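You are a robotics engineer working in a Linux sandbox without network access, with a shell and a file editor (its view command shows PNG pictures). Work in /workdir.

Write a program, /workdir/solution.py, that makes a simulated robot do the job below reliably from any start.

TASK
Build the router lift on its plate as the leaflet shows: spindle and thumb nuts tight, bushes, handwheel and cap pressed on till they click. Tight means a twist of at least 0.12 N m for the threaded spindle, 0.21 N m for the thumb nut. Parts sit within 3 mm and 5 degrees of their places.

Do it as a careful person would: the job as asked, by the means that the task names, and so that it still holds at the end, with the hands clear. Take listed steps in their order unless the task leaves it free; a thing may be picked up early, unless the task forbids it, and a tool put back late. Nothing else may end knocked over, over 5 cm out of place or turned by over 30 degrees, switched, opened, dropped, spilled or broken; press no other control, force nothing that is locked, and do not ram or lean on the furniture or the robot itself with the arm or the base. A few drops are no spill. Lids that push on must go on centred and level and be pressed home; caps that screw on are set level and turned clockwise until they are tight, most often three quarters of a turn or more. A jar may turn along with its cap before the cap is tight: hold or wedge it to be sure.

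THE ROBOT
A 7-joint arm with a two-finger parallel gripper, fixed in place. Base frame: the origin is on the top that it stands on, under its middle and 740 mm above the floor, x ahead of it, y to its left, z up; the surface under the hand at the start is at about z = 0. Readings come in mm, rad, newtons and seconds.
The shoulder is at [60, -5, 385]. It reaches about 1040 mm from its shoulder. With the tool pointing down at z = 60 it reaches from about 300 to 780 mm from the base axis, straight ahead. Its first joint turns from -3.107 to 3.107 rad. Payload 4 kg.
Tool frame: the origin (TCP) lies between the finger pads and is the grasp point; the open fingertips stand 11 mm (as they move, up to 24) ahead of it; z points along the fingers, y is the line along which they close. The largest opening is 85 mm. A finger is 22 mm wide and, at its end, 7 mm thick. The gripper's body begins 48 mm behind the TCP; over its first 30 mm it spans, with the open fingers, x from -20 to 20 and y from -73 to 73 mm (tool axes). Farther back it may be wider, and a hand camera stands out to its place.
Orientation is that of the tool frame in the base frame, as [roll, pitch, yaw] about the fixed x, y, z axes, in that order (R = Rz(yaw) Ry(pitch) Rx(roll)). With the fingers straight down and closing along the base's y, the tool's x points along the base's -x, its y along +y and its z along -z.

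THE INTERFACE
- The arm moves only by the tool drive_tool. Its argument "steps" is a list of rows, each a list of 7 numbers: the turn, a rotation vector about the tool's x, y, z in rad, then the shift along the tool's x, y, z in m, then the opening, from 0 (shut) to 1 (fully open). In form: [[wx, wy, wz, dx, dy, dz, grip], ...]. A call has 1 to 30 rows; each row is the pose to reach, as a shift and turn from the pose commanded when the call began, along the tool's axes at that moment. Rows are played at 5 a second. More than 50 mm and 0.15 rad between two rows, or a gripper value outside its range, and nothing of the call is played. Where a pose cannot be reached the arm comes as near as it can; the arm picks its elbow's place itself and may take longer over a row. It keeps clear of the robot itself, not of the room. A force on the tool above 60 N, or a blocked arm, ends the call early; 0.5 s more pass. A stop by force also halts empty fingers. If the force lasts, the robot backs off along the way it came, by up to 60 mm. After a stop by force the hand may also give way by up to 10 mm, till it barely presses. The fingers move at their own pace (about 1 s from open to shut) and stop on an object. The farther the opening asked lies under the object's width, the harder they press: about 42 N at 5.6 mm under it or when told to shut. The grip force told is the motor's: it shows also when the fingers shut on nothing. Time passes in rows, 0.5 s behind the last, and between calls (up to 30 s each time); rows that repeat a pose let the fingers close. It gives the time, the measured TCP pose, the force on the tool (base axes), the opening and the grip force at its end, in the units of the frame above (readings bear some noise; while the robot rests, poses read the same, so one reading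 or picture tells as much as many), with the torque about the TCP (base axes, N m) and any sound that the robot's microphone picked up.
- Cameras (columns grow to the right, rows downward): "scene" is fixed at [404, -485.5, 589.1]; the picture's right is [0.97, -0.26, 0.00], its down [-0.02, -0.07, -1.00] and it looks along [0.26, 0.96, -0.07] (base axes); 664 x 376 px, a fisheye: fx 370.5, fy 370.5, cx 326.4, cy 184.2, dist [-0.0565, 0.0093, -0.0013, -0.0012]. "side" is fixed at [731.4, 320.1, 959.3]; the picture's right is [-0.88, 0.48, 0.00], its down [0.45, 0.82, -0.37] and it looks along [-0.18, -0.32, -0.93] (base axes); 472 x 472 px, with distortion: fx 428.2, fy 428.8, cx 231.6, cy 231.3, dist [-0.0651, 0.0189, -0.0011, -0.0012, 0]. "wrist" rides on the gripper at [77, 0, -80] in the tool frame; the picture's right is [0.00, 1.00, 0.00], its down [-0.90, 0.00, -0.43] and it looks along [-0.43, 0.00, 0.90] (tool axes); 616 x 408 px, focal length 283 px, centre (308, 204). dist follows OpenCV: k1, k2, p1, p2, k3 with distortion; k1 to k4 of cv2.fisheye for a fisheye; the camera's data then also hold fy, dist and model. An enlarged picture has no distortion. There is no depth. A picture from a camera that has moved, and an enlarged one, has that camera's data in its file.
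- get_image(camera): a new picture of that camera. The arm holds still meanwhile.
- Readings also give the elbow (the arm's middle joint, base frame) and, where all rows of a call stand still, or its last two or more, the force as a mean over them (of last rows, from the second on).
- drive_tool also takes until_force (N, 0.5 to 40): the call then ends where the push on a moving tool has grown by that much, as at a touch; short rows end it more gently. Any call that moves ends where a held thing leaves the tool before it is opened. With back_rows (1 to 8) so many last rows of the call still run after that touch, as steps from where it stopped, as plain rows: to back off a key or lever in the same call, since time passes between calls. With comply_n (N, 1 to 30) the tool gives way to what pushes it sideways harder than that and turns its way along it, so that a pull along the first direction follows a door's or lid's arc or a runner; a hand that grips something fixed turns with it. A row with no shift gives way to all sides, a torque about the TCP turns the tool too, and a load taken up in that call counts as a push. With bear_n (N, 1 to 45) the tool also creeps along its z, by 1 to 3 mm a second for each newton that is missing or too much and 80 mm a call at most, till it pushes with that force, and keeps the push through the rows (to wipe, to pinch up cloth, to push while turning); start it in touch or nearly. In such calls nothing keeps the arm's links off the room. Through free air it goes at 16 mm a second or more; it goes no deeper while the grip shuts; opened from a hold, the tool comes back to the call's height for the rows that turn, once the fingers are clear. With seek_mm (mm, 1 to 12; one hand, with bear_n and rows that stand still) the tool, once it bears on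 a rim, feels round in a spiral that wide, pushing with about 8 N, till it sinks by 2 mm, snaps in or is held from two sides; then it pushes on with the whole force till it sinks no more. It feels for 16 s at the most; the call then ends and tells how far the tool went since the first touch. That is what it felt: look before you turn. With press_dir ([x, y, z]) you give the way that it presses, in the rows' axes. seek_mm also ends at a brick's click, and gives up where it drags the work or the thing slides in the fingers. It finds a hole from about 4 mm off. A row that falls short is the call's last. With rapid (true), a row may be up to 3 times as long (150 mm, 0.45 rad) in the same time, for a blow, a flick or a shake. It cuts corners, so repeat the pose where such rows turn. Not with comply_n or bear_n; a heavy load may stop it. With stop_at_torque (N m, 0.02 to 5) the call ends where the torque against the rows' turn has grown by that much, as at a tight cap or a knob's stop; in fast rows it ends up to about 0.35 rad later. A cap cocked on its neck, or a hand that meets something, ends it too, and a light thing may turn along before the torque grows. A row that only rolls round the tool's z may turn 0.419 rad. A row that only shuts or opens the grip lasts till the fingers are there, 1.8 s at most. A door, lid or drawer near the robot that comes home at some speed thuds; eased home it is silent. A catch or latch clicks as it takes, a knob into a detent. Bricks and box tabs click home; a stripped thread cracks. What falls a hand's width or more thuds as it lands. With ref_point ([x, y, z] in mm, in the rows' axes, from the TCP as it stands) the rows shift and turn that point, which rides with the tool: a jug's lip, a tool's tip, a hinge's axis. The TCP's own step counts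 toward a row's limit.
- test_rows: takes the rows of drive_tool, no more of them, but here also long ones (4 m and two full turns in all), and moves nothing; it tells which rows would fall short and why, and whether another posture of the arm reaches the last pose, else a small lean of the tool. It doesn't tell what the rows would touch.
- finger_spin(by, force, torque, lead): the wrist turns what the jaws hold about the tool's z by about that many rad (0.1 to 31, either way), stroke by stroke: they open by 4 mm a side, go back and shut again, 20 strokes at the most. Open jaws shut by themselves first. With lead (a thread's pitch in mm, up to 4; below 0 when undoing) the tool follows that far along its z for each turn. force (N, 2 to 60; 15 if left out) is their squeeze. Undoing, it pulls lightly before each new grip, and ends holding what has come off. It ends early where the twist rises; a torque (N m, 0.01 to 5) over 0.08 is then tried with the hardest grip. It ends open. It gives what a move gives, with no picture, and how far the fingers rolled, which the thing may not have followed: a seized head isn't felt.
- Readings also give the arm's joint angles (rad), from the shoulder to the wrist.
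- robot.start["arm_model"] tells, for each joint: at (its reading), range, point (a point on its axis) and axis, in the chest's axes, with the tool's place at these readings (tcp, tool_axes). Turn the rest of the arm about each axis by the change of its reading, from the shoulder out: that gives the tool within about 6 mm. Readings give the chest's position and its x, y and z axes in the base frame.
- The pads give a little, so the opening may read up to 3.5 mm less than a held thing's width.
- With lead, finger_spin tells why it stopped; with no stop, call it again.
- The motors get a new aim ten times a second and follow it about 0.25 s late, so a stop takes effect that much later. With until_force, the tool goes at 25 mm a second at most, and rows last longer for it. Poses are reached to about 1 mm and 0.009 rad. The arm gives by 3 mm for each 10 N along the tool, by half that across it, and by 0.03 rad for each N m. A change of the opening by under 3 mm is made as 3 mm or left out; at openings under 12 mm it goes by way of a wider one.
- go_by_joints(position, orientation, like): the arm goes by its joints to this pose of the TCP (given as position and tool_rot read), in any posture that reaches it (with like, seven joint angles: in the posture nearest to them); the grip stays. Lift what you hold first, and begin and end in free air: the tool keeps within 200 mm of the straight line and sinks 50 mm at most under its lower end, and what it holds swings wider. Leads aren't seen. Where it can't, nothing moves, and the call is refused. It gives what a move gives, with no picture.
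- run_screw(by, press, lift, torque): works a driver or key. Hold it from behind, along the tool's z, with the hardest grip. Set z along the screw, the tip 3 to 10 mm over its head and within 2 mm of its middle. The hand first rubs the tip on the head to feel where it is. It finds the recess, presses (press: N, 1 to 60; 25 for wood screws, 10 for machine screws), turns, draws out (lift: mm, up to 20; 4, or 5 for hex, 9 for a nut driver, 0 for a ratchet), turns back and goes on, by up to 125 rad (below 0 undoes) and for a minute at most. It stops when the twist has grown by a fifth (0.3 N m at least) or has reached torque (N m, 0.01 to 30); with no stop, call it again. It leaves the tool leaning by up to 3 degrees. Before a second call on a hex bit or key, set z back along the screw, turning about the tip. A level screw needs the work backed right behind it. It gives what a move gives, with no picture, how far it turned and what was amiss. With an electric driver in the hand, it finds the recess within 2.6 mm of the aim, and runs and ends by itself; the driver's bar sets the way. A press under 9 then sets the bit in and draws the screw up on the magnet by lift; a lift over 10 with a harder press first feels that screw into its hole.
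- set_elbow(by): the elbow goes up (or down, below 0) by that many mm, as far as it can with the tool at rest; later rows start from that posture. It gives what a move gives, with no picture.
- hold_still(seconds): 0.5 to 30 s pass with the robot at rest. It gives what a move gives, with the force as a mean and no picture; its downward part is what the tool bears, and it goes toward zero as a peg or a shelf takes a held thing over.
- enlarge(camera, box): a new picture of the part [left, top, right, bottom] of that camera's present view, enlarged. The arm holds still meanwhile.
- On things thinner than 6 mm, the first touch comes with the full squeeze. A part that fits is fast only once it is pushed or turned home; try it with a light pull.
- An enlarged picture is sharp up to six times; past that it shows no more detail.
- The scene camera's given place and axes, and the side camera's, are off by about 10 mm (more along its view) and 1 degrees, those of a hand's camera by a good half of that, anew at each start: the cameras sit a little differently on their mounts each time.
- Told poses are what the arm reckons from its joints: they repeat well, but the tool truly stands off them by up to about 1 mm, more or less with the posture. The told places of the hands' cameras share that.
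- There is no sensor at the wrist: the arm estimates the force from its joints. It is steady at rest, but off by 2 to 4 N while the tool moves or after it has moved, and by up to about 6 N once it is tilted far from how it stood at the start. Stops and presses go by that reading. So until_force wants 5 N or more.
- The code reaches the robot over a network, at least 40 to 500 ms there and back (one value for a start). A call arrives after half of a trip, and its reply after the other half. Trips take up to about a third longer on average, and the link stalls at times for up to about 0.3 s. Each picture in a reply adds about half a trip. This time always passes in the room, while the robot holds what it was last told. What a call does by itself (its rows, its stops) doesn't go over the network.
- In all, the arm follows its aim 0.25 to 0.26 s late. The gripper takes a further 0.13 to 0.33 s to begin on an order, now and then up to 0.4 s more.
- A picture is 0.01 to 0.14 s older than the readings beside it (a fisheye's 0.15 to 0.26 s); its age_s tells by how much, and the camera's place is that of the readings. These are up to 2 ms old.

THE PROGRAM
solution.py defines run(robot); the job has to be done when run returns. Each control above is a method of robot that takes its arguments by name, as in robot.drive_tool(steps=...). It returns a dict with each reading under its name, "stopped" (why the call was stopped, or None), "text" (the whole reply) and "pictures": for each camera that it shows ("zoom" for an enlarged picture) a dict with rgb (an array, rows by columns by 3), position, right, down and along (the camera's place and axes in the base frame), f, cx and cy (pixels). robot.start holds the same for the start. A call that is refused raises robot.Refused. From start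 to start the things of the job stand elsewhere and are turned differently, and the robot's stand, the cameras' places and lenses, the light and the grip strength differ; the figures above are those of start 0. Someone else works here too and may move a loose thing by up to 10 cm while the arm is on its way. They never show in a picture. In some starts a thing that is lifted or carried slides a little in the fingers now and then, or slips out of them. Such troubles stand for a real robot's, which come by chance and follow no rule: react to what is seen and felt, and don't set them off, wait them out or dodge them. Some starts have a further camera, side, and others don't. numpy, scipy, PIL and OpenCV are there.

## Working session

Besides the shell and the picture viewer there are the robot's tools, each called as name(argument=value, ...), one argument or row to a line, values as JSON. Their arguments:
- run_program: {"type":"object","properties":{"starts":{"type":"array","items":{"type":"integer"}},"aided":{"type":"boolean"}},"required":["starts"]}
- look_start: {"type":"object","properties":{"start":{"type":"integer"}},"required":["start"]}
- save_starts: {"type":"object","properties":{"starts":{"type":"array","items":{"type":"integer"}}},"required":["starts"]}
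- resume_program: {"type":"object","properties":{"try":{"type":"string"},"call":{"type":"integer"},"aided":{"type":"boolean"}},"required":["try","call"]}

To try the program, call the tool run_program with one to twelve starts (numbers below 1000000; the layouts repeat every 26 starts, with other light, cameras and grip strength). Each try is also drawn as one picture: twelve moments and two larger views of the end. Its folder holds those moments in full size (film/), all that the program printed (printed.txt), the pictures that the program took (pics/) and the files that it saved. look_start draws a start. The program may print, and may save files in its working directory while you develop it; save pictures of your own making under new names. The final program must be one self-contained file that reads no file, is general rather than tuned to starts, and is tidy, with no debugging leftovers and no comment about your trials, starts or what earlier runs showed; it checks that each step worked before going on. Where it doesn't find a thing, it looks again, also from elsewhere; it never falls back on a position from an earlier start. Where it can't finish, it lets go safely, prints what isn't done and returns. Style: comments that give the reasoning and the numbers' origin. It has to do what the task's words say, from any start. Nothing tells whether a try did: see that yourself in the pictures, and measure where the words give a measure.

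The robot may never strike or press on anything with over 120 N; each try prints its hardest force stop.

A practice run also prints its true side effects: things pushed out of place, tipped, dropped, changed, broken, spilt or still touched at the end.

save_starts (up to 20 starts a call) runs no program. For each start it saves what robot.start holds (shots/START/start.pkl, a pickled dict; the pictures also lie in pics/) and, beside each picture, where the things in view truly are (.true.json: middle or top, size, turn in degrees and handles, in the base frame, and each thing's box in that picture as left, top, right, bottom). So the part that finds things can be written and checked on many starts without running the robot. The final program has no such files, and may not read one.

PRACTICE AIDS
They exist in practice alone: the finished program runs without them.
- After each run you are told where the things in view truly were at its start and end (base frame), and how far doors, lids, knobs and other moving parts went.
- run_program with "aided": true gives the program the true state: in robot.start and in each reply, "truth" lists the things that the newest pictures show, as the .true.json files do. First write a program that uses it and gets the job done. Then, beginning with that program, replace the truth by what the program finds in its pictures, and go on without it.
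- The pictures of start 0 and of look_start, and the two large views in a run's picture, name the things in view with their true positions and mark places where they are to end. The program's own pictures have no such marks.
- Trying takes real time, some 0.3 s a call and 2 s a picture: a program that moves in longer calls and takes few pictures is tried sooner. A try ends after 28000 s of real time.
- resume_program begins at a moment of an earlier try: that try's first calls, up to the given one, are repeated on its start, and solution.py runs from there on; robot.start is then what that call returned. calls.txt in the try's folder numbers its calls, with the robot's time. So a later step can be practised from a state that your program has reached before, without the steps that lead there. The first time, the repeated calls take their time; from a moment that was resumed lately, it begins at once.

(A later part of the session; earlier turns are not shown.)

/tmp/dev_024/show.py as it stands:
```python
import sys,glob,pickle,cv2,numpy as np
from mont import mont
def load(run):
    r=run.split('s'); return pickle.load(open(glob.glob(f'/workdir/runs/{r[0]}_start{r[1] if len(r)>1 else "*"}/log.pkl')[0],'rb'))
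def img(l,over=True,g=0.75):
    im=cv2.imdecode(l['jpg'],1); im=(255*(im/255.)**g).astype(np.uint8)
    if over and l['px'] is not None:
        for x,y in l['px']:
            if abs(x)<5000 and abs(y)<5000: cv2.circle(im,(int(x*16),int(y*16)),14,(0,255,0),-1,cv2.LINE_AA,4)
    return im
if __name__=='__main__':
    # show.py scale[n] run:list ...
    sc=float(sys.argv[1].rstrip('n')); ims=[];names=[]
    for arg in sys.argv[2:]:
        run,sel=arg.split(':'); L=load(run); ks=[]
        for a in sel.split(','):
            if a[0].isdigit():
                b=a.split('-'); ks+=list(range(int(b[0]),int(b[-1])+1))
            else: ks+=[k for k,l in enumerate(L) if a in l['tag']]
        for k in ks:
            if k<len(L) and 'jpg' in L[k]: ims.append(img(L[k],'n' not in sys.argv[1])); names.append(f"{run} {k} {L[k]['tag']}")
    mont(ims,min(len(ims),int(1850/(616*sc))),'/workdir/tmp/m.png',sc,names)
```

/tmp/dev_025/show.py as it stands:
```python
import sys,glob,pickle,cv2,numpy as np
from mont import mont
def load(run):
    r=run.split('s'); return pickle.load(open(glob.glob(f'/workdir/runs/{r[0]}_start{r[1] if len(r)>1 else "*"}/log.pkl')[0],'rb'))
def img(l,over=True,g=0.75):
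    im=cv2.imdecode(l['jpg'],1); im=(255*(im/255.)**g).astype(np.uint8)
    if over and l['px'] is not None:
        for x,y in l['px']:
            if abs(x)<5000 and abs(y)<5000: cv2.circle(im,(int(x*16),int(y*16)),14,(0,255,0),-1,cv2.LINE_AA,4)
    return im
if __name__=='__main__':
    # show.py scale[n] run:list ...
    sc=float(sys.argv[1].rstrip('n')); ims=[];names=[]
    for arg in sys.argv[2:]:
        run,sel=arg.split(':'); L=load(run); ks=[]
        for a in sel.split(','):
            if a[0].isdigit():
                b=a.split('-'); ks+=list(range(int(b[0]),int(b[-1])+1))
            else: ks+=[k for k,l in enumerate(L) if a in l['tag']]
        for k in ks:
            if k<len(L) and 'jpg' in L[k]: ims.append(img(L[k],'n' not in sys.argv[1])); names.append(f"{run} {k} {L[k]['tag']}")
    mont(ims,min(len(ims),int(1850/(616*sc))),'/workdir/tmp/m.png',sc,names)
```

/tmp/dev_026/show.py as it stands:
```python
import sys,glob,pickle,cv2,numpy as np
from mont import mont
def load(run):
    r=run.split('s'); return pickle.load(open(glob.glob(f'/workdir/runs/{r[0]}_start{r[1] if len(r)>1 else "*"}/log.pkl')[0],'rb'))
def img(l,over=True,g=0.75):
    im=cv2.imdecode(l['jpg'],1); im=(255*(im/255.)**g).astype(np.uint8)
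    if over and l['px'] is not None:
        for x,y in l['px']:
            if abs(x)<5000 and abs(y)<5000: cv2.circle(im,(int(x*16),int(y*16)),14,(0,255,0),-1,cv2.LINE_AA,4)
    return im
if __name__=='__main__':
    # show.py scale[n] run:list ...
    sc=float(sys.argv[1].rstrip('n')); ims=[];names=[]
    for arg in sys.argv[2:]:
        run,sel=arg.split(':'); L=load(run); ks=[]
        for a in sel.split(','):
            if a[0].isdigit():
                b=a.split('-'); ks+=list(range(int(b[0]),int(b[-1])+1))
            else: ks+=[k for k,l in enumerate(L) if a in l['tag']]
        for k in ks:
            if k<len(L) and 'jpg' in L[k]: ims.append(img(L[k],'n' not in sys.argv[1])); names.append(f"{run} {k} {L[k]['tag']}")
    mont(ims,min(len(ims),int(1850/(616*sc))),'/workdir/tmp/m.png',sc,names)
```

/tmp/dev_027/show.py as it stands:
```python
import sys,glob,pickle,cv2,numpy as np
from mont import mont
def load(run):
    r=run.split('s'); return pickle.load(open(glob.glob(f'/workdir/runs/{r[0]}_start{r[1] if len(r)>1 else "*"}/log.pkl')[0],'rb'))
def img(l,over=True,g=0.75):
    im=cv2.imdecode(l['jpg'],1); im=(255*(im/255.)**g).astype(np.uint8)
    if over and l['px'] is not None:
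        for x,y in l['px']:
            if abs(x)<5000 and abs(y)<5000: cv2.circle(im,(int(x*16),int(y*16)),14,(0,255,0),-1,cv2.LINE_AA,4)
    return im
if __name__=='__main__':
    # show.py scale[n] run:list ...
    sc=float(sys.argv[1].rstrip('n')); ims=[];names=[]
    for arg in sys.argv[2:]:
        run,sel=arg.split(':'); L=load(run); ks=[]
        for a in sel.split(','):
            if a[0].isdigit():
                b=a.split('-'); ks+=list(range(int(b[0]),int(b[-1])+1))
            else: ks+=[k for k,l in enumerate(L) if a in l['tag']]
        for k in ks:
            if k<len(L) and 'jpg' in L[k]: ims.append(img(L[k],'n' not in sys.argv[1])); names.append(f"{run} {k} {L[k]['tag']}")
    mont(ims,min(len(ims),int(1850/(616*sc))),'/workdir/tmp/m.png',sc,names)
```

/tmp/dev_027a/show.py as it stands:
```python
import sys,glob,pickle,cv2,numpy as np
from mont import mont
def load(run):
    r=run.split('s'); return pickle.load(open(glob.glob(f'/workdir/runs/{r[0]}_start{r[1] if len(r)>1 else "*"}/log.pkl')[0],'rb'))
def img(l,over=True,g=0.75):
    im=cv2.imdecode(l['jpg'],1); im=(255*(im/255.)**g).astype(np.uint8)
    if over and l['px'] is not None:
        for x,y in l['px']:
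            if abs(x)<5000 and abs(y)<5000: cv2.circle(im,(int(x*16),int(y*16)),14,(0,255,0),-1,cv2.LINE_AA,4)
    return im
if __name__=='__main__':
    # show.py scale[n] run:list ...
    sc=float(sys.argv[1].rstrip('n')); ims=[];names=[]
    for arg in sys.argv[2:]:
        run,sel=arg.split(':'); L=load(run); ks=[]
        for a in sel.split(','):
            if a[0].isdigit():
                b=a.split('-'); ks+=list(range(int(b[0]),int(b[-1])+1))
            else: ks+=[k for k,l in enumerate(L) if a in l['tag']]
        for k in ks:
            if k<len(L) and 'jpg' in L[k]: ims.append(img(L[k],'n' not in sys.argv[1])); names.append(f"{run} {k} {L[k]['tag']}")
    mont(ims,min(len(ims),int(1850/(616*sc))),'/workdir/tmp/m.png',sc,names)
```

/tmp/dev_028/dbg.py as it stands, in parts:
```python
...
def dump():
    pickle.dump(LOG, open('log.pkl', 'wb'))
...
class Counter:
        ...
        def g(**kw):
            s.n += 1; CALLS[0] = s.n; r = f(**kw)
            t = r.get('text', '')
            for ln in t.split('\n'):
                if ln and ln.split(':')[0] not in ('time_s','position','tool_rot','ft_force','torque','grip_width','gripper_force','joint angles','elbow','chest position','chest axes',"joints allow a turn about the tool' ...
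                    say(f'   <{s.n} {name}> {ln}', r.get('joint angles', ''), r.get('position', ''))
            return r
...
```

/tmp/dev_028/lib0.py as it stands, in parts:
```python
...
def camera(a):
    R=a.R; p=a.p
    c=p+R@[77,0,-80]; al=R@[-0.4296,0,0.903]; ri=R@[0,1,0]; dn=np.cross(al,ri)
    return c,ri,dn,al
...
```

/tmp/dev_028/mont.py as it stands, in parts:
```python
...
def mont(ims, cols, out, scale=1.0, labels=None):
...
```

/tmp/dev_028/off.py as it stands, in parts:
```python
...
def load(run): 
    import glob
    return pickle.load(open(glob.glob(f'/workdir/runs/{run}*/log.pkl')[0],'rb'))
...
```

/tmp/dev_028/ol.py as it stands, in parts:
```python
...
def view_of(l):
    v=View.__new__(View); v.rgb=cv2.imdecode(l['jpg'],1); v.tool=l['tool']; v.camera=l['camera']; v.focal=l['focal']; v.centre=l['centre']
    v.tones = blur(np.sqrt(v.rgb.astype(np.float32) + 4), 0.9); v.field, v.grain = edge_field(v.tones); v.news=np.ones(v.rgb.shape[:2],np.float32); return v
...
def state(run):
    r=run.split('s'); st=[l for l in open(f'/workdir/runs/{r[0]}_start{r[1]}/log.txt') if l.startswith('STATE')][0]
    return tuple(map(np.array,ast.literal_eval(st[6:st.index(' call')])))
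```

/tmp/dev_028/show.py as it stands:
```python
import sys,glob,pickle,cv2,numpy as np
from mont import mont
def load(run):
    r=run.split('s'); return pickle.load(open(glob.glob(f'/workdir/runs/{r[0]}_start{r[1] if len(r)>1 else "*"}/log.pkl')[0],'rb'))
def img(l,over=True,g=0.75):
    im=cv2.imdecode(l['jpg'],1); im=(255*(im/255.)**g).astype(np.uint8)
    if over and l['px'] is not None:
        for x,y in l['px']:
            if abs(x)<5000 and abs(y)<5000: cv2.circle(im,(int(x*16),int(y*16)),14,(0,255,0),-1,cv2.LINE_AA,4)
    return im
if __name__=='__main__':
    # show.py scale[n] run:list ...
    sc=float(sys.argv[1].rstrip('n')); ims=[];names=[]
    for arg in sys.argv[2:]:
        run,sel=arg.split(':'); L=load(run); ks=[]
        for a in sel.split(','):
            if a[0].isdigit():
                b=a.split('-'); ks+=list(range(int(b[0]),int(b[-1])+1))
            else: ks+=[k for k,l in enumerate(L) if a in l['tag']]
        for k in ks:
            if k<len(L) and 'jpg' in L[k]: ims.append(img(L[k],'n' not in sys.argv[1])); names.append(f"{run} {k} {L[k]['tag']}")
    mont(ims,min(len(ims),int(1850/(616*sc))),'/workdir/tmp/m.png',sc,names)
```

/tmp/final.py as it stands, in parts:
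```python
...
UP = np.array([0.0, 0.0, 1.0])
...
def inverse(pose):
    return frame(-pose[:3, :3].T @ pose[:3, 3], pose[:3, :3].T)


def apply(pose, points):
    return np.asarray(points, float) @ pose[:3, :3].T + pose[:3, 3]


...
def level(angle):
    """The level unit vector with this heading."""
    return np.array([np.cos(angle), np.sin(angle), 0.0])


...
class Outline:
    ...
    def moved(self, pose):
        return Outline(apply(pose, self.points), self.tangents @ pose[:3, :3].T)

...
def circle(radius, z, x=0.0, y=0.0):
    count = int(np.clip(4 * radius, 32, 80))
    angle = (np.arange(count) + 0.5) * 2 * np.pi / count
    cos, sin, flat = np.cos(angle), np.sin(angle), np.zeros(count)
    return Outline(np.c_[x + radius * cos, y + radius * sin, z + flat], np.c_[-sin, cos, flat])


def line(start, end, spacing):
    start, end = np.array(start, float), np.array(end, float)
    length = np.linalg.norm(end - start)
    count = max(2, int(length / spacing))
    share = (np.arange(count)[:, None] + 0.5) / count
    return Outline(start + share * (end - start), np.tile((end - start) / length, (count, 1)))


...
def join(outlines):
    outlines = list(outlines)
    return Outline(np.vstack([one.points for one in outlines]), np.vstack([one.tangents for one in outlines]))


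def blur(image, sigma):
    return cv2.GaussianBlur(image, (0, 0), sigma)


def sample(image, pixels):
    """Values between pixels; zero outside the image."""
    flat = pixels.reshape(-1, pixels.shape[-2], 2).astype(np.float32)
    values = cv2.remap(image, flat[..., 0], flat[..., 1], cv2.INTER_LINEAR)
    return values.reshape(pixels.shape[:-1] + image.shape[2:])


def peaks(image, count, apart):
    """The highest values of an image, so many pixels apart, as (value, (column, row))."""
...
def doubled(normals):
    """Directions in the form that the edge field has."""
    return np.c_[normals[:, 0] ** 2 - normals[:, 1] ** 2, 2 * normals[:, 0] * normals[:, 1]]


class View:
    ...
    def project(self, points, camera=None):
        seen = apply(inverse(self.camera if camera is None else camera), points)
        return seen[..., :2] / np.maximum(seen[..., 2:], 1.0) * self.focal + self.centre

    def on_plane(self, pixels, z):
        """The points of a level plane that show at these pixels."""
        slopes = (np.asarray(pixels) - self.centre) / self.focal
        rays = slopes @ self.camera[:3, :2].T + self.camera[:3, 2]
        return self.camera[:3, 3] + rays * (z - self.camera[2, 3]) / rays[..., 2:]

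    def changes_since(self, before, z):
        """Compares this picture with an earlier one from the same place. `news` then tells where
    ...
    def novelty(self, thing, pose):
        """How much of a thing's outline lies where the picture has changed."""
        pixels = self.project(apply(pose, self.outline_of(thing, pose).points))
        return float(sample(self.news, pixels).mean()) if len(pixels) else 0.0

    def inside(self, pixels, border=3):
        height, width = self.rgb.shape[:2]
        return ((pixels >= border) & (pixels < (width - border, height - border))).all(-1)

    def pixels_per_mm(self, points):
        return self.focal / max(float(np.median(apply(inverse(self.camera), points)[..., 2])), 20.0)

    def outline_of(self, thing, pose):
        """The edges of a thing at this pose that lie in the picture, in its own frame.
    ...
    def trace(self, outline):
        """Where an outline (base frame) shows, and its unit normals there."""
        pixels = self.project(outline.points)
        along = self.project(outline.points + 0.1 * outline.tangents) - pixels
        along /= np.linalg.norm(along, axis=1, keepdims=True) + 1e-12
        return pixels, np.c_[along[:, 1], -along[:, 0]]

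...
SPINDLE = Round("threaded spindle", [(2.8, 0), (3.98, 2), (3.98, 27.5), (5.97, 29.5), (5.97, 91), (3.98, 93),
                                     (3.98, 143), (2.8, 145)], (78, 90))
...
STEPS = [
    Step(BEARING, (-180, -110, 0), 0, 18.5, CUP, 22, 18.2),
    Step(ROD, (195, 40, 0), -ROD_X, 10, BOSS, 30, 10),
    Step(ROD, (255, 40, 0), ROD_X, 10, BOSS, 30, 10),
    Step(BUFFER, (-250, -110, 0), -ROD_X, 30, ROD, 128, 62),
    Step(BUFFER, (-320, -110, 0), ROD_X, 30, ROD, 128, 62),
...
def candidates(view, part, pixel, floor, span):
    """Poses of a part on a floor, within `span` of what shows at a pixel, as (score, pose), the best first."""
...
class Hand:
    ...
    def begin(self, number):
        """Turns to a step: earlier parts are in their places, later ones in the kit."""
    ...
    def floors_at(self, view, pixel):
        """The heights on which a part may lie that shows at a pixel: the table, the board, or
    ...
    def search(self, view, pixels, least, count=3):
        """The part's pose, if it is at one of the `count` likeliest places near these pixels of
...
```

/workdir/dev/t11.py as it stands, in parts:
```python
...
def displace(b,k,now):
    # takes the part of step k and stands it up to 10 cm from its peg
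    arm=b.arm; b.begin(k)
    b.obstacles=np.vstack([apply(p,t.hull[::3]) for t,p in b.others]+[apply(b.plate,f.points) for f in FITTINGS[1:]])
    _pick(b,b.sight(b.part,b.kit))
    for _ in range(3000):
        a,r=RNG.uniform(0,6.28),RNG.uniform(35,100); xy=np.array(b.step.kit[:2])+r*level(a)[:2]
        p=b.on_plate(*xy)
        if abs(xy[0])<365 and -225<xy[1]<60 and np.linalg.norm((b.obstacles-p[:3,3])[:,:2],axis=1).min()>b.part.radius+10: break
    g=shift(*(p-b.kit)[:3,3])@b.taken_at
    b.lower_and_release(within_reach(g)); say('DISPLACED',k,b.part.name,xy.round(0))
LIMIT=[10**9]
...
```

```bash
cd /workdir/dev; cat > h1.py <<'EOF'
exec(open('ol.py').read())
import re,os,pickle
def hatching(part,eye):
    towards=np.arctan2(eye[1],eye[0]); pieces=[]
    for (r,low),(r2,high) in zip(part.profile,part.profile[1:]):
        if r==r2 and high-low>20:
            for a in towards+np.array([-0.85,-0.3,0.3,0.85]):
                s=r*level(a); o=line(s+low*UP,s+high*UP,3)
                if part is SPINDLE and r>5: o.tangents[:]=level(a+np.pi/2)
                pieces.append(o)
    return join(pieces)
def sheen(v,part,pose):
    o=hatching(part,apply(inverse(pose),v.camera[:3,3])).moved(pose); px,n=v.trace(o); k=v.inside(px)
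    if k.sum()<20: return 0
    return float((sample(blur(v.field,0.5*v.pixels_per_mm(o.points)),px[k])*doubled(n[k])).sum(1).mean())
data=[]
for f in sorted(glob.glob('/workdir/runs/02[5-9]_start*/log.pkl')):
    r=f.split('/')[3].replace('_start','s'); t=open(f.replace('.pkl','.txt')).read(); k=None; idx=[]
    for l in t.split('\n'):
        m=re.match(r'STEP (\d+)',l)
        if m: k=int(m[1])
        m=re.match(r'\[(\d+)\] c\d+ beside',l)
        if m and k in (1,2,8,9,10): idx.append((k,int(m[1])))
    if not idx: continue
    L=load(r)
    for k,i in idx:
        part=STEPS[k].part; s=[sheen(view_of(L[j]),part,L[i]['pose']) for j in (i-1,i)]
        data.append(dict(r=r,k=k,i=i,above=L[i-1],beside=L[i],sheen=s,shares=L[i]['values'][0],where=L[i]['values'][1]))
pickle.dump(data,open('/workdir/tmp/long.pkl','wb'))
for name,ks in (('rod',(1,2)),('spindle',(8,)),('tube',(9,10))):
    D=[d for d in data if d['k'] in ks]; print(name,len(D))
    H,_,_=np.histogram2d([d['shares'] for d in D],[sum(d['sheen']) for d in D],[np.arange(0,2.01,.2),np.arange(-.4,2.01,.2)]); print(H.astype(int))
EOF
time python3 h1.py
```

```text
rod 83
[[ 0  0  0  0  0  0  0  0  0  0  0  0]
 [ 0  0  0  0  0  1  0  0  0  0  0  0]
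 [ 0  0  0  0  0  0  0  0  0  0  0  0]
 [ 0  0  1  0  2  2  1  0  0  0  0  0]
 [ 0  0  0  1  6  2  3  2 16  2  0  0]
 [ 0  0  0  7  9  2  1  6 10  0  0  0]
 [ 0  0  0  0  2  1  1  1  0  0  0  0]
 [ 0  0  0  0  0  2  0  1  0  0  0  0]
 [ 0  0  0  0  0  0  0  0  0  0  0  0]
 [ 0  0  1  0  0  0  0  0  0  0  0  0]]
spindle 224
[[ 0  0  0  0  0  0  0  0  0  0  0  0]
 [ 0  4 12  3  0  0  0  0  0  0  0  0]
 [ 5 35 41  7  4  0  0  0  0  0  0  0]
 [ 4 30 17  4  9 10  0  0  0  0  0  0]
 [ 0  1  0  0 14 19  1  0  0  0  0  0]
 [ 0  0  0  0  1  2  0  0  0  0  0  0]
 [ 0  0  0  0  0  0  0  0  0  0  0  0]
 [ 0  0  0  0  0  0  0  0  0  0  0  0]
 [ 0  0  0  0  0  0  0  0  0  0  0  0]
 [ 0  0  0  0  0  0  0  0  0  0  0  0]]
tube 54
[[ 0  0  0  0  0  0  0  0  0  0  0  0]
 [ 0  0  0  0  0  0  0  0  0  0  0  0]
 [ 0  0  1  0  0  0  0  0  0  0  0  0]
 [ 0  0  1  2  0  0  0  0  0  0  0  0]
 [ 0  1  1  4  4  1  0  0  0  0  0  0]
 [ 0  0  1 20  7  0  0  0  0  0  0  0]
 [ 0  0  0  1  0  1  0  0  0  0  0  0]
 [ 0  0  0  0  0  0  0  0  0  0  0  0]
 [ 0  0  2  0  3  1  0  0  0  0  0  0]
 [ 0  1  1  0  0  1  0  0  0  0  0  0]]
real	0m17.646s
user	0m15.538s
sys	0m1.887s
```

```bash
cd /workdir/dev; cat > h2.py <<'EOF'
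exec(open('ol.py').read())
import pickle
data=pickle.load(open('/workdir/tmp/long.pkl','rb'))
def pickn(D,n): return [D[int(j)] for j in np.linspace(0,len(D)-1,min(n,len(D)))]
sel=pickn(sorted([d for d in data if d['k'] in (1,2) and d['shares']>0.8],key=lambda d:sum(d['sheen'])),20)
sel+=pickn(sorted([d for d in data if d['k']==8 and d['shares']>0.55 and sum(d['sheen'])>0.1],key=lambda d:sum(d['sheen'])),20)
mont([img(d['above']) for d in sel],8,'/workdir/tmp/m.png',0.37,[f"{d['r'][1:]} {d['i']} {d['shares']:.2f} {sum(d['sheen']):.2f}" for d in sel])
EOF
python3 h2.py
```

```text
(no output)
```

View /workdir/tmp/m.png

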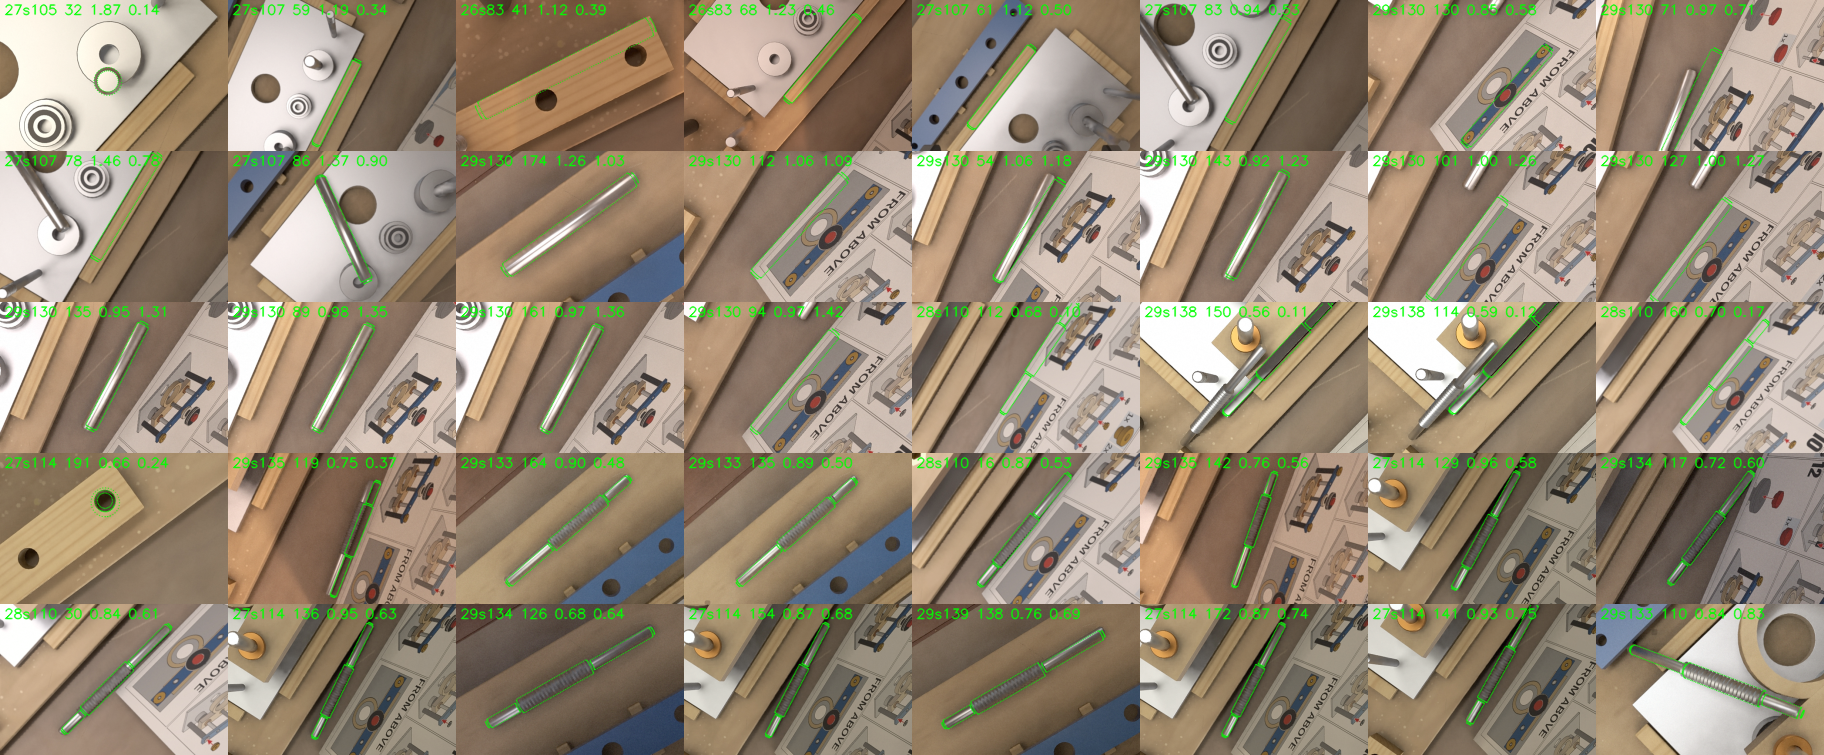

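```bash
cd /workdir/dev; grep -H -A3 "held threaded" ../runs/029_start1{33,34,35,36,39,42}/log.txt | grep "held thr\|entry" | cut -c15-140; python3 show.py 0.72 029s133:133,174 029s134:149,167 029s135:163 029s136:137 029s139:161 029s142:133
```

```text
art133/log.txt:[133] c319 held threaded spindle [0.406 0.31  0.368] [ 0.005  0.038 -0.146] [ 0.008  0.005 -0.   ] 11.2
art133/log.txt:[174] c441 held threaded spindle [0.459 0.259 0.341] [-0.61   0.085  0.06 ] [0.013 0.008 0.   ] 11.2
art133/log.txt-[176] c444 entry False 53.261 [0.504 0.11 ] [ 1.6 -2.1  3.6]
art134/log.txt:[149] c357 held threaded spindle [0.411 0.295 0.443] [-5.264  0.118  0.297] [ 0.012 -0.174  0.   ] 11.2
art134/log.txt-[151] c360 entry True 57.205 [ 0.602 -0.307] [ 0.  -2.3  1.3]
art134/log.txt:[167] c410 held threaded spindle [0.439 0.295 0.378] [-0.123 -0.154  0.009] [0.017 0.001 0.   ] 11.2
art134/log.txt-[169] c413 entry False 52.447 [ 0.256 -0.426] [ 1.6 -2.2 -1.1]
art135/log.txt:[163] c389 held threaded spindle [0.35  0.5   0.496] [ 4.564 -1.385  0.694] [ 0.003 -0.047  0.   ] 11.2
art135/log.txt-[165] c392 entry False 52.727 [-0.147  0.127] [-0.2 -0.4 -2. ]
art136/log.txt:[137] c320 held threaded spindle [0.592 0.566 0.566] [-0.86   0.119  0.006] [0.001 0.001 0.   ] 11.1
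art136/log.txt-[139] c323 entry False 52.4 [-0.088 -0.533] [ 1.7 -0.4 -1.2]
art139/log.txt:[161] c396 held threaded spindle [0.696 0.632 0.596] [-0.349 -0.206  0.202] [ 0.004 -0.011 -0.   ] 11.2
art139/log.txt-[163] c399 entry False 53.202 [-0.188 -0.261] [-0.8 -1.2  0.1]
art142/log.txt:[133] c317 held threaded spindle [0.636 0.601 0.518] [-0.439 -0.162  0.11 ] [-0.001  0.002 -0.   ] 11.2
art142/log.txt-[135] c320 entry False 52.563 [0.969 0.42 ] [-2.3  0.7  0.7]
```

View /workdir/tmp/m.png

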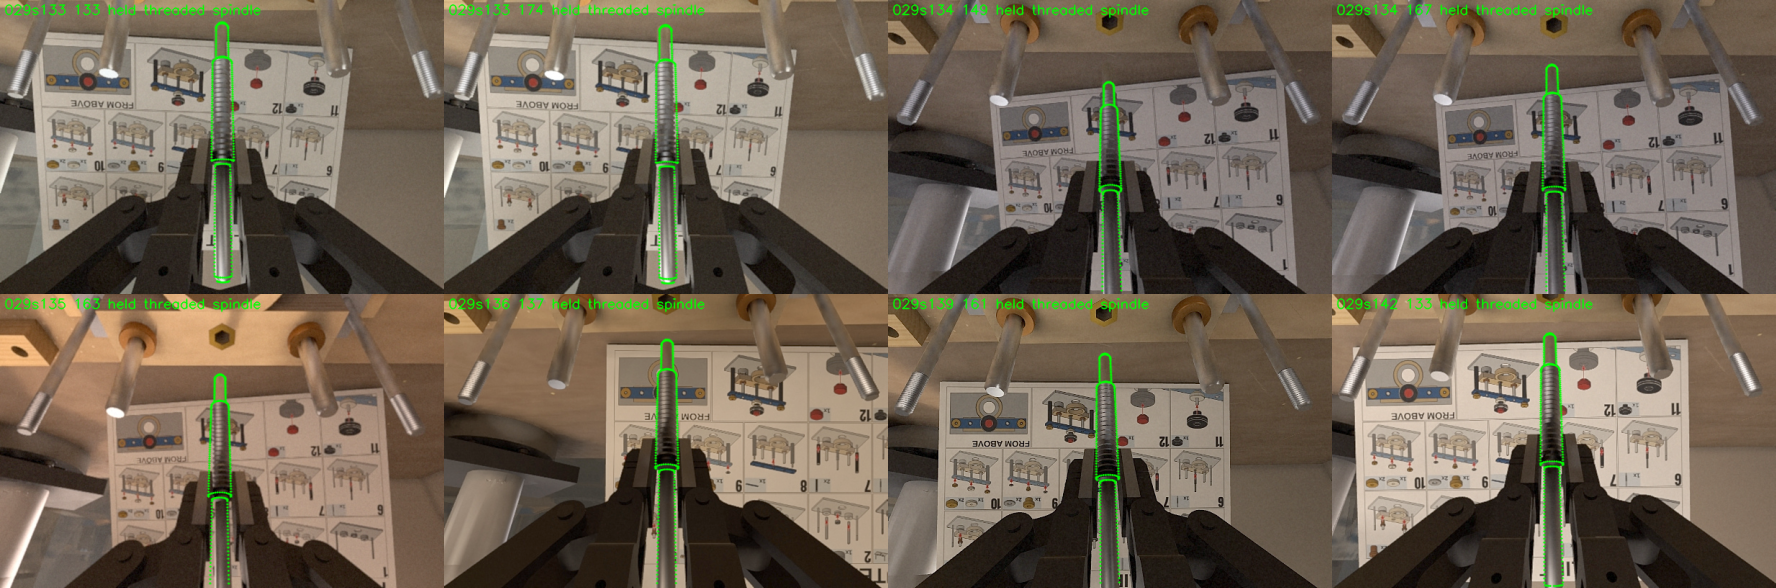

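```bash
cd /workdir/dev; cat > h3.py <<'EOF'
exec(open('ol.py').read())
import re,time
def note(*a): pass
class Arm2:
    clicked=False
class H(Builder):
    def survey(self,x=0): return None
def leaflet_in(v,plate): return LEAF
class Sh:
    def __init__(s,part,angles,thread): s.part=part; s.angles=angles; s.thread=thread
    def seen_from(s,eye):
        part=s.part; towards=np.arctan2(eye[1],eye[0]); pieces=[part.seen_from(eye)]
        for (r,low),(r2,high) in zip(part.profile,part.profile[1:]):
            if r==r2 and high-low>20 and (s.thread or not(part is SPINDLE and r>5)):
                for a in towards+np.array(s.angles):
                    q=r*level(a); pieces.append(line(q+low*UP,q+high*UP,1.5))
        return join(pieces)
_scan=scan
cases=[]
for f in sorted(glob.glob('/workdir/runs/02[679]_start*/log.txt')):
    r=f.split('/')[3].replace('_start','s')
    for s in re.split(r'\nSTEP ',open(f).read())[1:]:
        k=int(s.split()[0])
        if k in (1,2,8) and re.search(r'\] c\d+ search',s):
            cases.append((r,k,int(re.search(r'\[(\d+)\] c\d+ leaflet',s)[1]),int(re.search(r'\[(\d+)\] c\d+ search',s)[1])))
print(cases); ims=[];names=[]
for r,k,i0,i1 in cases:
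    L=load(r); plate,_=state(r); LEAF=L[i0]['pose']; b=H(Arm2(),plate); b.begin(k); before=view_of(L[i0]); v=view_of(L[i1])
    px=[p for p in v.changes_since(before,b.board) if b.floors_at(v,p)][:4]
    im=img(L[i1],False); c=None
    for col,th in (((0,0,255),b.part),((0,255,0),Sh(b.part,(-0.6,0,0.6),True))):
        scan=lambda view,thing,*a: _scan(view,th,*a)
        F=sorted((one for p in px for fl in b.floors_at(v,p) for one in candidates(v,b.part,p,fl,60)),key=first,reverse=True)
        if not F: continue
        P=v.project(apply(F[0][1],v.outline_of(b.part,F[0][1]).points)); c=P.mean(0) 
        for x,y in P[::2]: cv2.circle(im,(int(x),int(y)),1,col,-1)
    if c is None: continue
    x,y=int(np.clip(c[0]-170,0,1232-340)),int(np.clip(c[1]-112,0,816-225)); ims.append(cv2.resize(im[y:y+225,x:x+340],(616,408))); names.append(f'{r} {i1}')
mont(ims,5,'/workdir/tmp/m.png',0.58,names)
EOF
time python3 h3.py
```

```text
Still running in the background as job /tmp/bash_jobs.1000/636a23e35ef1 (pid 10485).
```

View /workdir/tmp/m.png

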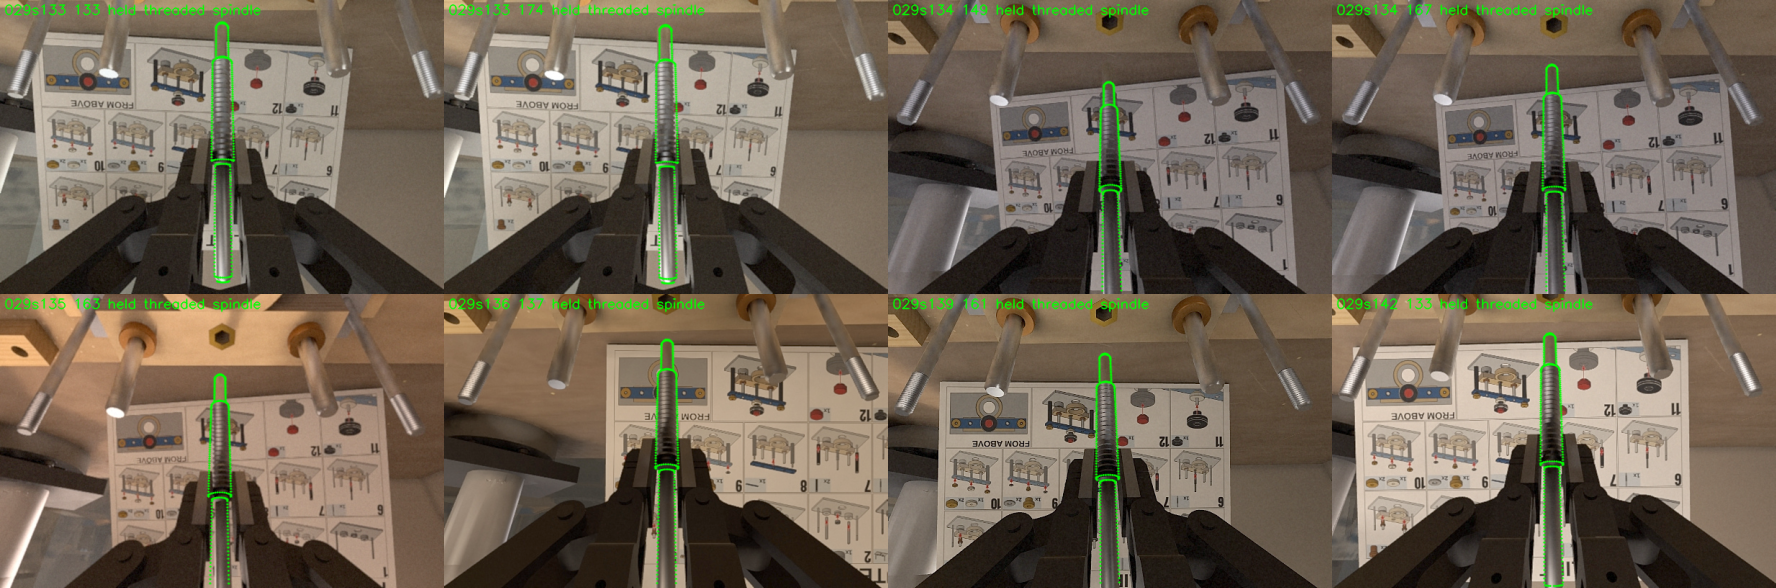

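```bash
cat /tmp/bash_jobs.1000/636a23e35ef1/stdout | cut -c1-900; top -bn1 | head -12 | tail -6; kill -- -$(cat /tmp/bash_jobs.1000/636a23e35ef1/pid)
```

```text
[('026s82', 8, 155, 162), ('026s83', 2, 32, 39), ('026s87', 1, 20, 27), ('027s105', 1, 21, 28), ('027s107', 2, 32, 39), ('027s110', 8, 131, 142), ('027s114', 8, 112, 119), ('029s130', 2, 37, 44), ('029s133', 8, 101, 108), ('029s134', 8, 101, 108), ('029s135', 8, 101, 108), ('029s136', 8, 105, 112), ('029s138', 8, 101, 108), ('029s139', 8, 116, 123), ('029s140', 8, 107, 114), ('029s142', 8, 101, 108)]
  PID USER      PR  NI    VIRT    RES    SHR S  %CPU  %MEM     TIME+ COMMAND
    1 root      10 -10   67296  14268   9960 S   0.0   0.3   4:33.20 process_a+
    2 root      20   0       0      0      0 S   0.0   0.0   0:00.02 kthreadd
    3 root      20   0       0      0      0 S   0.0   0.0   0:00.00 pool_work+
    4 root       0 -20       0      0      0 I   0.0   0.0   0:00.00 kworker/R+
    5 root       0 -20       0      0      0 I   0.0   0.0   0:00.00 kworker/R+bash: kill: (-10485) - No such process
```

View /workdir/tmp/m.png

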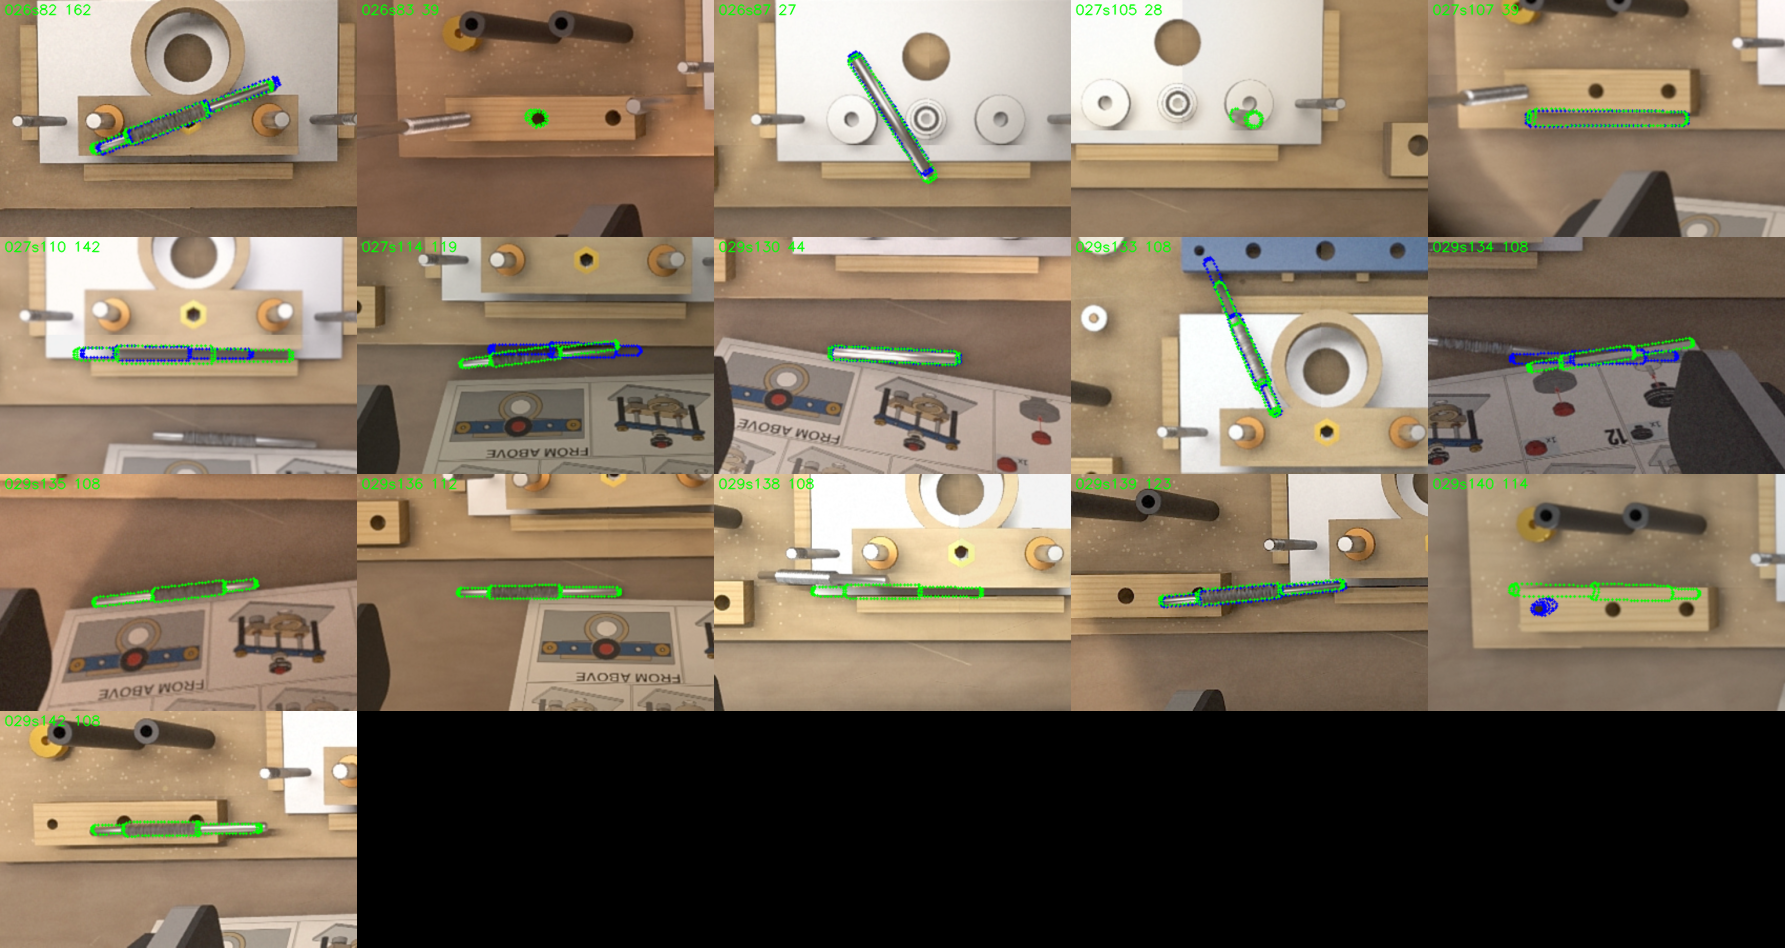

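```bash
cd /workdir/dev; cat > h4.py <<'EOF'
exec(open('ol.py').read())
import re,pickle
cases=[]
for f in sorted(glob.glob('/workdir/runs/02[679]_start*/log.txt')):
    r=f.split('/')[3].replace('_start','s'); L=None
    for s in re.split(r'\nSTEP ',open(f).read())[1:]:
        k=int(s.split()[0]); m=re.search(r'\[(\d+)\] c\d+ search',s)
        if not m or 'DISPLACED' in s: continue
        rest=s[m.end():]; g=re.search(r'\[(\d+)\] c\d+ grasps',rest)
        L=L or load(r); i1=int(m[1]); i0=int(re.search(r'\[(\d+)\] c\d+ leaflet',s)[1]); true=None
        if g:
            B=[L[j] for j in range(i1,int(g[1])) if L[j]['tag']=='beside']
            if B and not re.search('TROUBLE',rest[g.end():].split('gripped')[0]): true=max(B,key=lambda l:l['values'][0])['pose']
        cases.append(dict(r=r,k=k,before=L[i0],now=L[i1],true=true,board=state(r)[0][2,3]))
pickle.dump(cases,open('/workdir/tmp/chg.pkl','wb')); print(len(cases))
EOF
python3 h4.py
cat > h5.py <<'EOF'
exec(open('ol.py').read())
import pickle
def changes2(self, before, z, d):
    height, width = self.rgb.shape[:2]
    pixels = np.dstack(np.meshgrid(np.arange(width), np.arange(height)))
    now, then = (view.tones - blur(view.tones, 4) for view in (self, before))
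    excess, slack = np.inf, np.ones((3, 3), np.uint8); P=before.project(self.on_plane(pixels, z))
    for old in (*(sample(then, P+w) for w in ([(0,0),(d,0),(-d,0),(0,d),(0,-d)] if d else [(0,0)])), then):
        beyond = np.maximum(now - cv2.dilate(old, slack), cv2.erode(old, slack) - now).clip(0)
        excess = np.minimum(excess, blur(np.linalg.norm(beyond, axis=2), 2))
    excess = (excess - 3 * np.median(excess)) / 0.25
    self.news = cv2.dilate(excess.clip(0, 1), np.ones((7, 7), np.uint8))
    amount = blur((excess - 1).clip(0, 4), 10)
    return [pixel for score, pixel in peaks(amount, 40, 50) if score > 0.2]
ims=[]
for c in pickle.load(open('/workdir/tmp/chg.pkl','rb')):
    b,v=view_of(c['before']),view_of(c['now']); part=STEPS[c['k']].part; out=[]
    for d in (0,2):
        px=changes2(v,b,c['board'],d); s=f"n{len(px):2d} a{v.news.mean()*100:4.1f}"
        if c['true'] is not None:
            H=v.project(apply(c['true'],part.hull)); D=[np.linalg.norm(H-p,axis=1).min() for p in px]
            s+=f" rank {next((i for i,x in enumerate(D) if x<30),-1)} nov {v.novelty(part,c['true']):.2f}"
        out.append(s)
        if c['r'] in('029s138','027s110','029s140','027s107') and c['k'] in (8,2): ims.append(cv2.resize((v.rgb*(0.35+0.65*v.news[...,None])).astype(np.uint8)[150:650,230:985],(616,408)))
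    print(c['r'],c['k'],' | '.join(out))
mont(ims,4,'/workdir/tmp/m.png',0.7,['']*len(ims))
EOF
time python3 h5.py
```

```text
72
026s78 10 n11 a 4.5 rank 1 nov 1.00 | n 8 a 3.2 rank 1 nov 1.00
026s78 16 n 2 a 2.3 rank 0 nov 1.00 | n 2 a 2.1 rank 0 nov 1.00
026s79 5 n15 a 4.8 rank 0 nov 1.00 | n16 a 4.5 rank 0 nov 1.00
026s79 13 n 2 a 1.8 | n 2 a 1.6
026s80 18 n14 a 6.0 rank 0 nov 0.98 | n10 a 5.4 rank 0 nov 0.98
026s81 4 n 2 a 2.6 rank 0 nov 1.00 | n 2 a 2.5 rank 0 nov 1.00
026s81 15 n 5 a 3.8 rank 0 nov 1.00 | n 4 a 2.9 rank 0 nov 1.00
026s82 7 n 2 a 2.7 rank 0 nov 1.00 | n 1 a 2.2 rank 0 nov 1.00
026s82 8 n11 a 4.7 | n 8 a 3.4
026s83 2 n 4 a 3.8 | n 3 a 2.9
026s84 11 n13 a 4.7 rank 0 nov 1.00 | n12 a 4.3 rank 0 nov 1.00
026s86 7 n 4 a 3.3 rank 0 nov 1.00 | n 3 a 2.9 rank 0 nov 1.00
026s86 14 n13 a 6.0 | n13 a 5.5
026s87 1 n11 a 5.1 rank 0 nov 1.00 | n 5 a 3.5 rank 0 nov 1.00
026s87 16 n 9 a 2.8 rank 0 nov 1.00 | n 8 a 2.5 rank 0 nov 1.00
026s88 18 n 5 a 4.1 rank 0 nov 1.00 | n 5 a 3.4 rank 0 nov 1.00
026s88 19 n 4 a 3.9 rank 0 nov 1.00 | n 3 a 3.2 rank 0 nov 1.00
026s89 3 n 2 a 2.5 rank 0 nov 0.98 | n 2 a 2.3 rank 0 nov 0.87
026s89 10 n 9 a 3.2 rank 0 nov 1.00 | n 8 a 3.0 rank 0 nov 1.00
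026s90 0 n 6 a 5.6 rank 0 nov 1.00 | n 3 a 5.3 rank 0 nov 1.00
026s90 17 n 9 a 7.1 | n 8 a 6.3
027s104 13 n 2 a 2.6 | n 2 a 2.0
027s104 16 n10 a 3.9 | n 3 a 2.3
027s105 1 n 3 a 3.0 rank 1 nov 0.98 | n 2 a 2.7 rank 1 nov 0.96
027s105 17 n 2 a 3.5 rank 0 nov 1.00 | n 2 a 3.0 rank 0 nov 1.00
027s105 19 n 7 a 3.9 rank 0 nov 1.00 | n 7 a 3.6 rank 0 nov 1.00
027s106 11 n14 a 5.9 rank 0 nov 1.00 | n14 a 5.1 rank 0 nov 1.00
027s106 14 n 3 a 3.6 rank 0 nov 1.00 | n 3 a 2.6 rank 0 nov 1.00
027s107 2 n 7 a 3.2 rank 0 nov 0.20 | n 7 a 2.5 rank 0 nov 0.21
027s107 5 n16 a 5.1 rank 0 nov 1.00 | n14 a 4.9 rank 0 nov 1.00
027s107 15 n 6 a 2.9 rank 0 nov 1.00 | n 6 a 2.5 rank 0 nov 1.00
027s108 9 n10 a 4.7 rank 1 nov 1.00 | n 9 a 4.1 rank 0 nov 1.00
027s108 16 n 2 a 5.8 rank 0 nov 1.00 | n 2 a 5.4 rank 0 nov 1.00
027s108 19 n 2 a 6.1 rank 0 nov 1.00 | n 2 a 5.6 rank 0 nov 1.00
027s109 7 n 2 a 2.1 rank 0 nov 1.00 | n 1 a 1.8 rank 0 nov 1.00
027s109 19 n 6 a 3.1 rank 0 nov 1.00 | n 6 a 2.8 rank 0 nov 1.00
027s110 3 n 2 a 2.9 | n 1 a 2.6
027s110 5 n 0 a 1.8 rank -1 nov 0.01 | n 0 a 1.6 rank -1 nov 0.01
027s110 8 n13 a 6.3 | n 8 a 4.9
027s112 18 n 4 a 4.0 rank 0 nov 0.95 | n 4 a 3.2 rank 0 nov 0.95
027s113 6 n 5 a 4.6 rank 0 nov 1.00 | n 4 a 3.7 rank 0 nov 1.00
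027s113 10 n 9 a 3.7 rank 0 nov 1.00 | n 8 a 3.4 rank 0 nov 1.00
027s114 5 n17 a 5.7 rank 0 nov 1.00 | n15 a 5.3 rank 0 nov 1.00
027s114 8 n 6 a 3.2 | n 5 a 3.0
027s115 5 n13 a 5.3 rank 0 nov 1.00 | n13 a 4.9 rank 0 nov 1.00
027s115 13 n 7 a 3.4 rank 0 nov 1.00 | n 6 a 3.2 rank 0 nov 1.00
027s116 11 n15 a 6.4 rank 0 nov 0.95 | n15 a 4.8 rank 0 nov 0.83
027s116 15 n 0 a 3.2 | n 0 a 2.6
027s116 17 n 2 a 2.3 rank 0 nov 0.97 | n 2 a 2.0 rank 0 nov 0.97
029s130 2 n 8 a 3.2 | n 5 a 2.9
029s130 13 n 3 a 3.1 | n 2 a 2.2
029s130 16 n 5 a 2.4 | n 5 a 2.3
029s131 16 n 3 a 3.2 rank 0 nov 1.00 | n 3 a 2.8 rank 0 nov 1.00
029s132 19 n 4 a 3.2 rank 0 nov 1.00 | n 2 a 2.6 rank 0 nov 1.00
029s133 8 n 7 a 3.4 rank 0 nov 0.99 | n 6 a 2.4 rank 0 nov 0.99
029s133 14 n31 a 9.4 rank 0 nov 1.00 | n21 a 7.0 rank 0 nov 1.00
029s134 8 n16 a 6.5 rank 0 nov 1.00 | n 4 a 2.3 rank 0 nov 1.00
029s134 12 n 2 a 2.2 rank 0 nov 1.00 | n 2 a 2.0 rank 0 nov 1.00
029s135 8 n 5 a 2.7 rank 0 nov 1.00 | n 4 a 2.2 rank 0 nov 1.00
029s135 17 n 5 a 3.0 rank 1 nov 0.58 | n 5 a 2.9 rank 1 nov 0.58
029s136 8 n 6 a 3.3 rank 0 nov 0.98 | n 4 a 3.1 rank 0 nov 0.98
029s136 15 n 7 a 3.7 rank 0 nov 1.00 | n 5 a 3.0 rank 0 nov 1.00
029s136 18 n12 a 5.3 rank 0 nov 1.00 | n10 a 4.5 rank 0 nov 1.00
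029s136 19 n 2 a 2.5 rank 0 nov 1.00 | n 2 a 2.2 rank 0 nov 1.00
029s138 8 n10 a 4.1 rank 0 nov 0.91 | n10 a 3.9 rank 0 nov 0.91
029s139 4 n 2 a 3.8 | n 2 a 3.6
029s139 8 n 8 a 4.2 rank 0 nov 1.00 | n 8 a 3.7 rank 0 nov 1.00
029s139 9 n 7 a 4.7 rank 0 nov 1.00 | n 7 a 4.5 rank 0 nov 1.00
029s139 12 n 2 a 2.6 rank 0 nov 1.00 | n 1 a 2.5 rank 0 nov 1.00
029s140 8 n 5 a 3.3 | n 4 a 3.0
029s141 11 n20 a 8.6 rank 0 nov 1.00 | n18 a 7.3 rank 0 nov 0.99
029s142 8 n 6 a 3.9 rank 0 nov 1.00 | n 6 a 2.9 rank 0 nov 1.00
real	0m41.956s
user	0m41.644s
sys	0m1.876s
```

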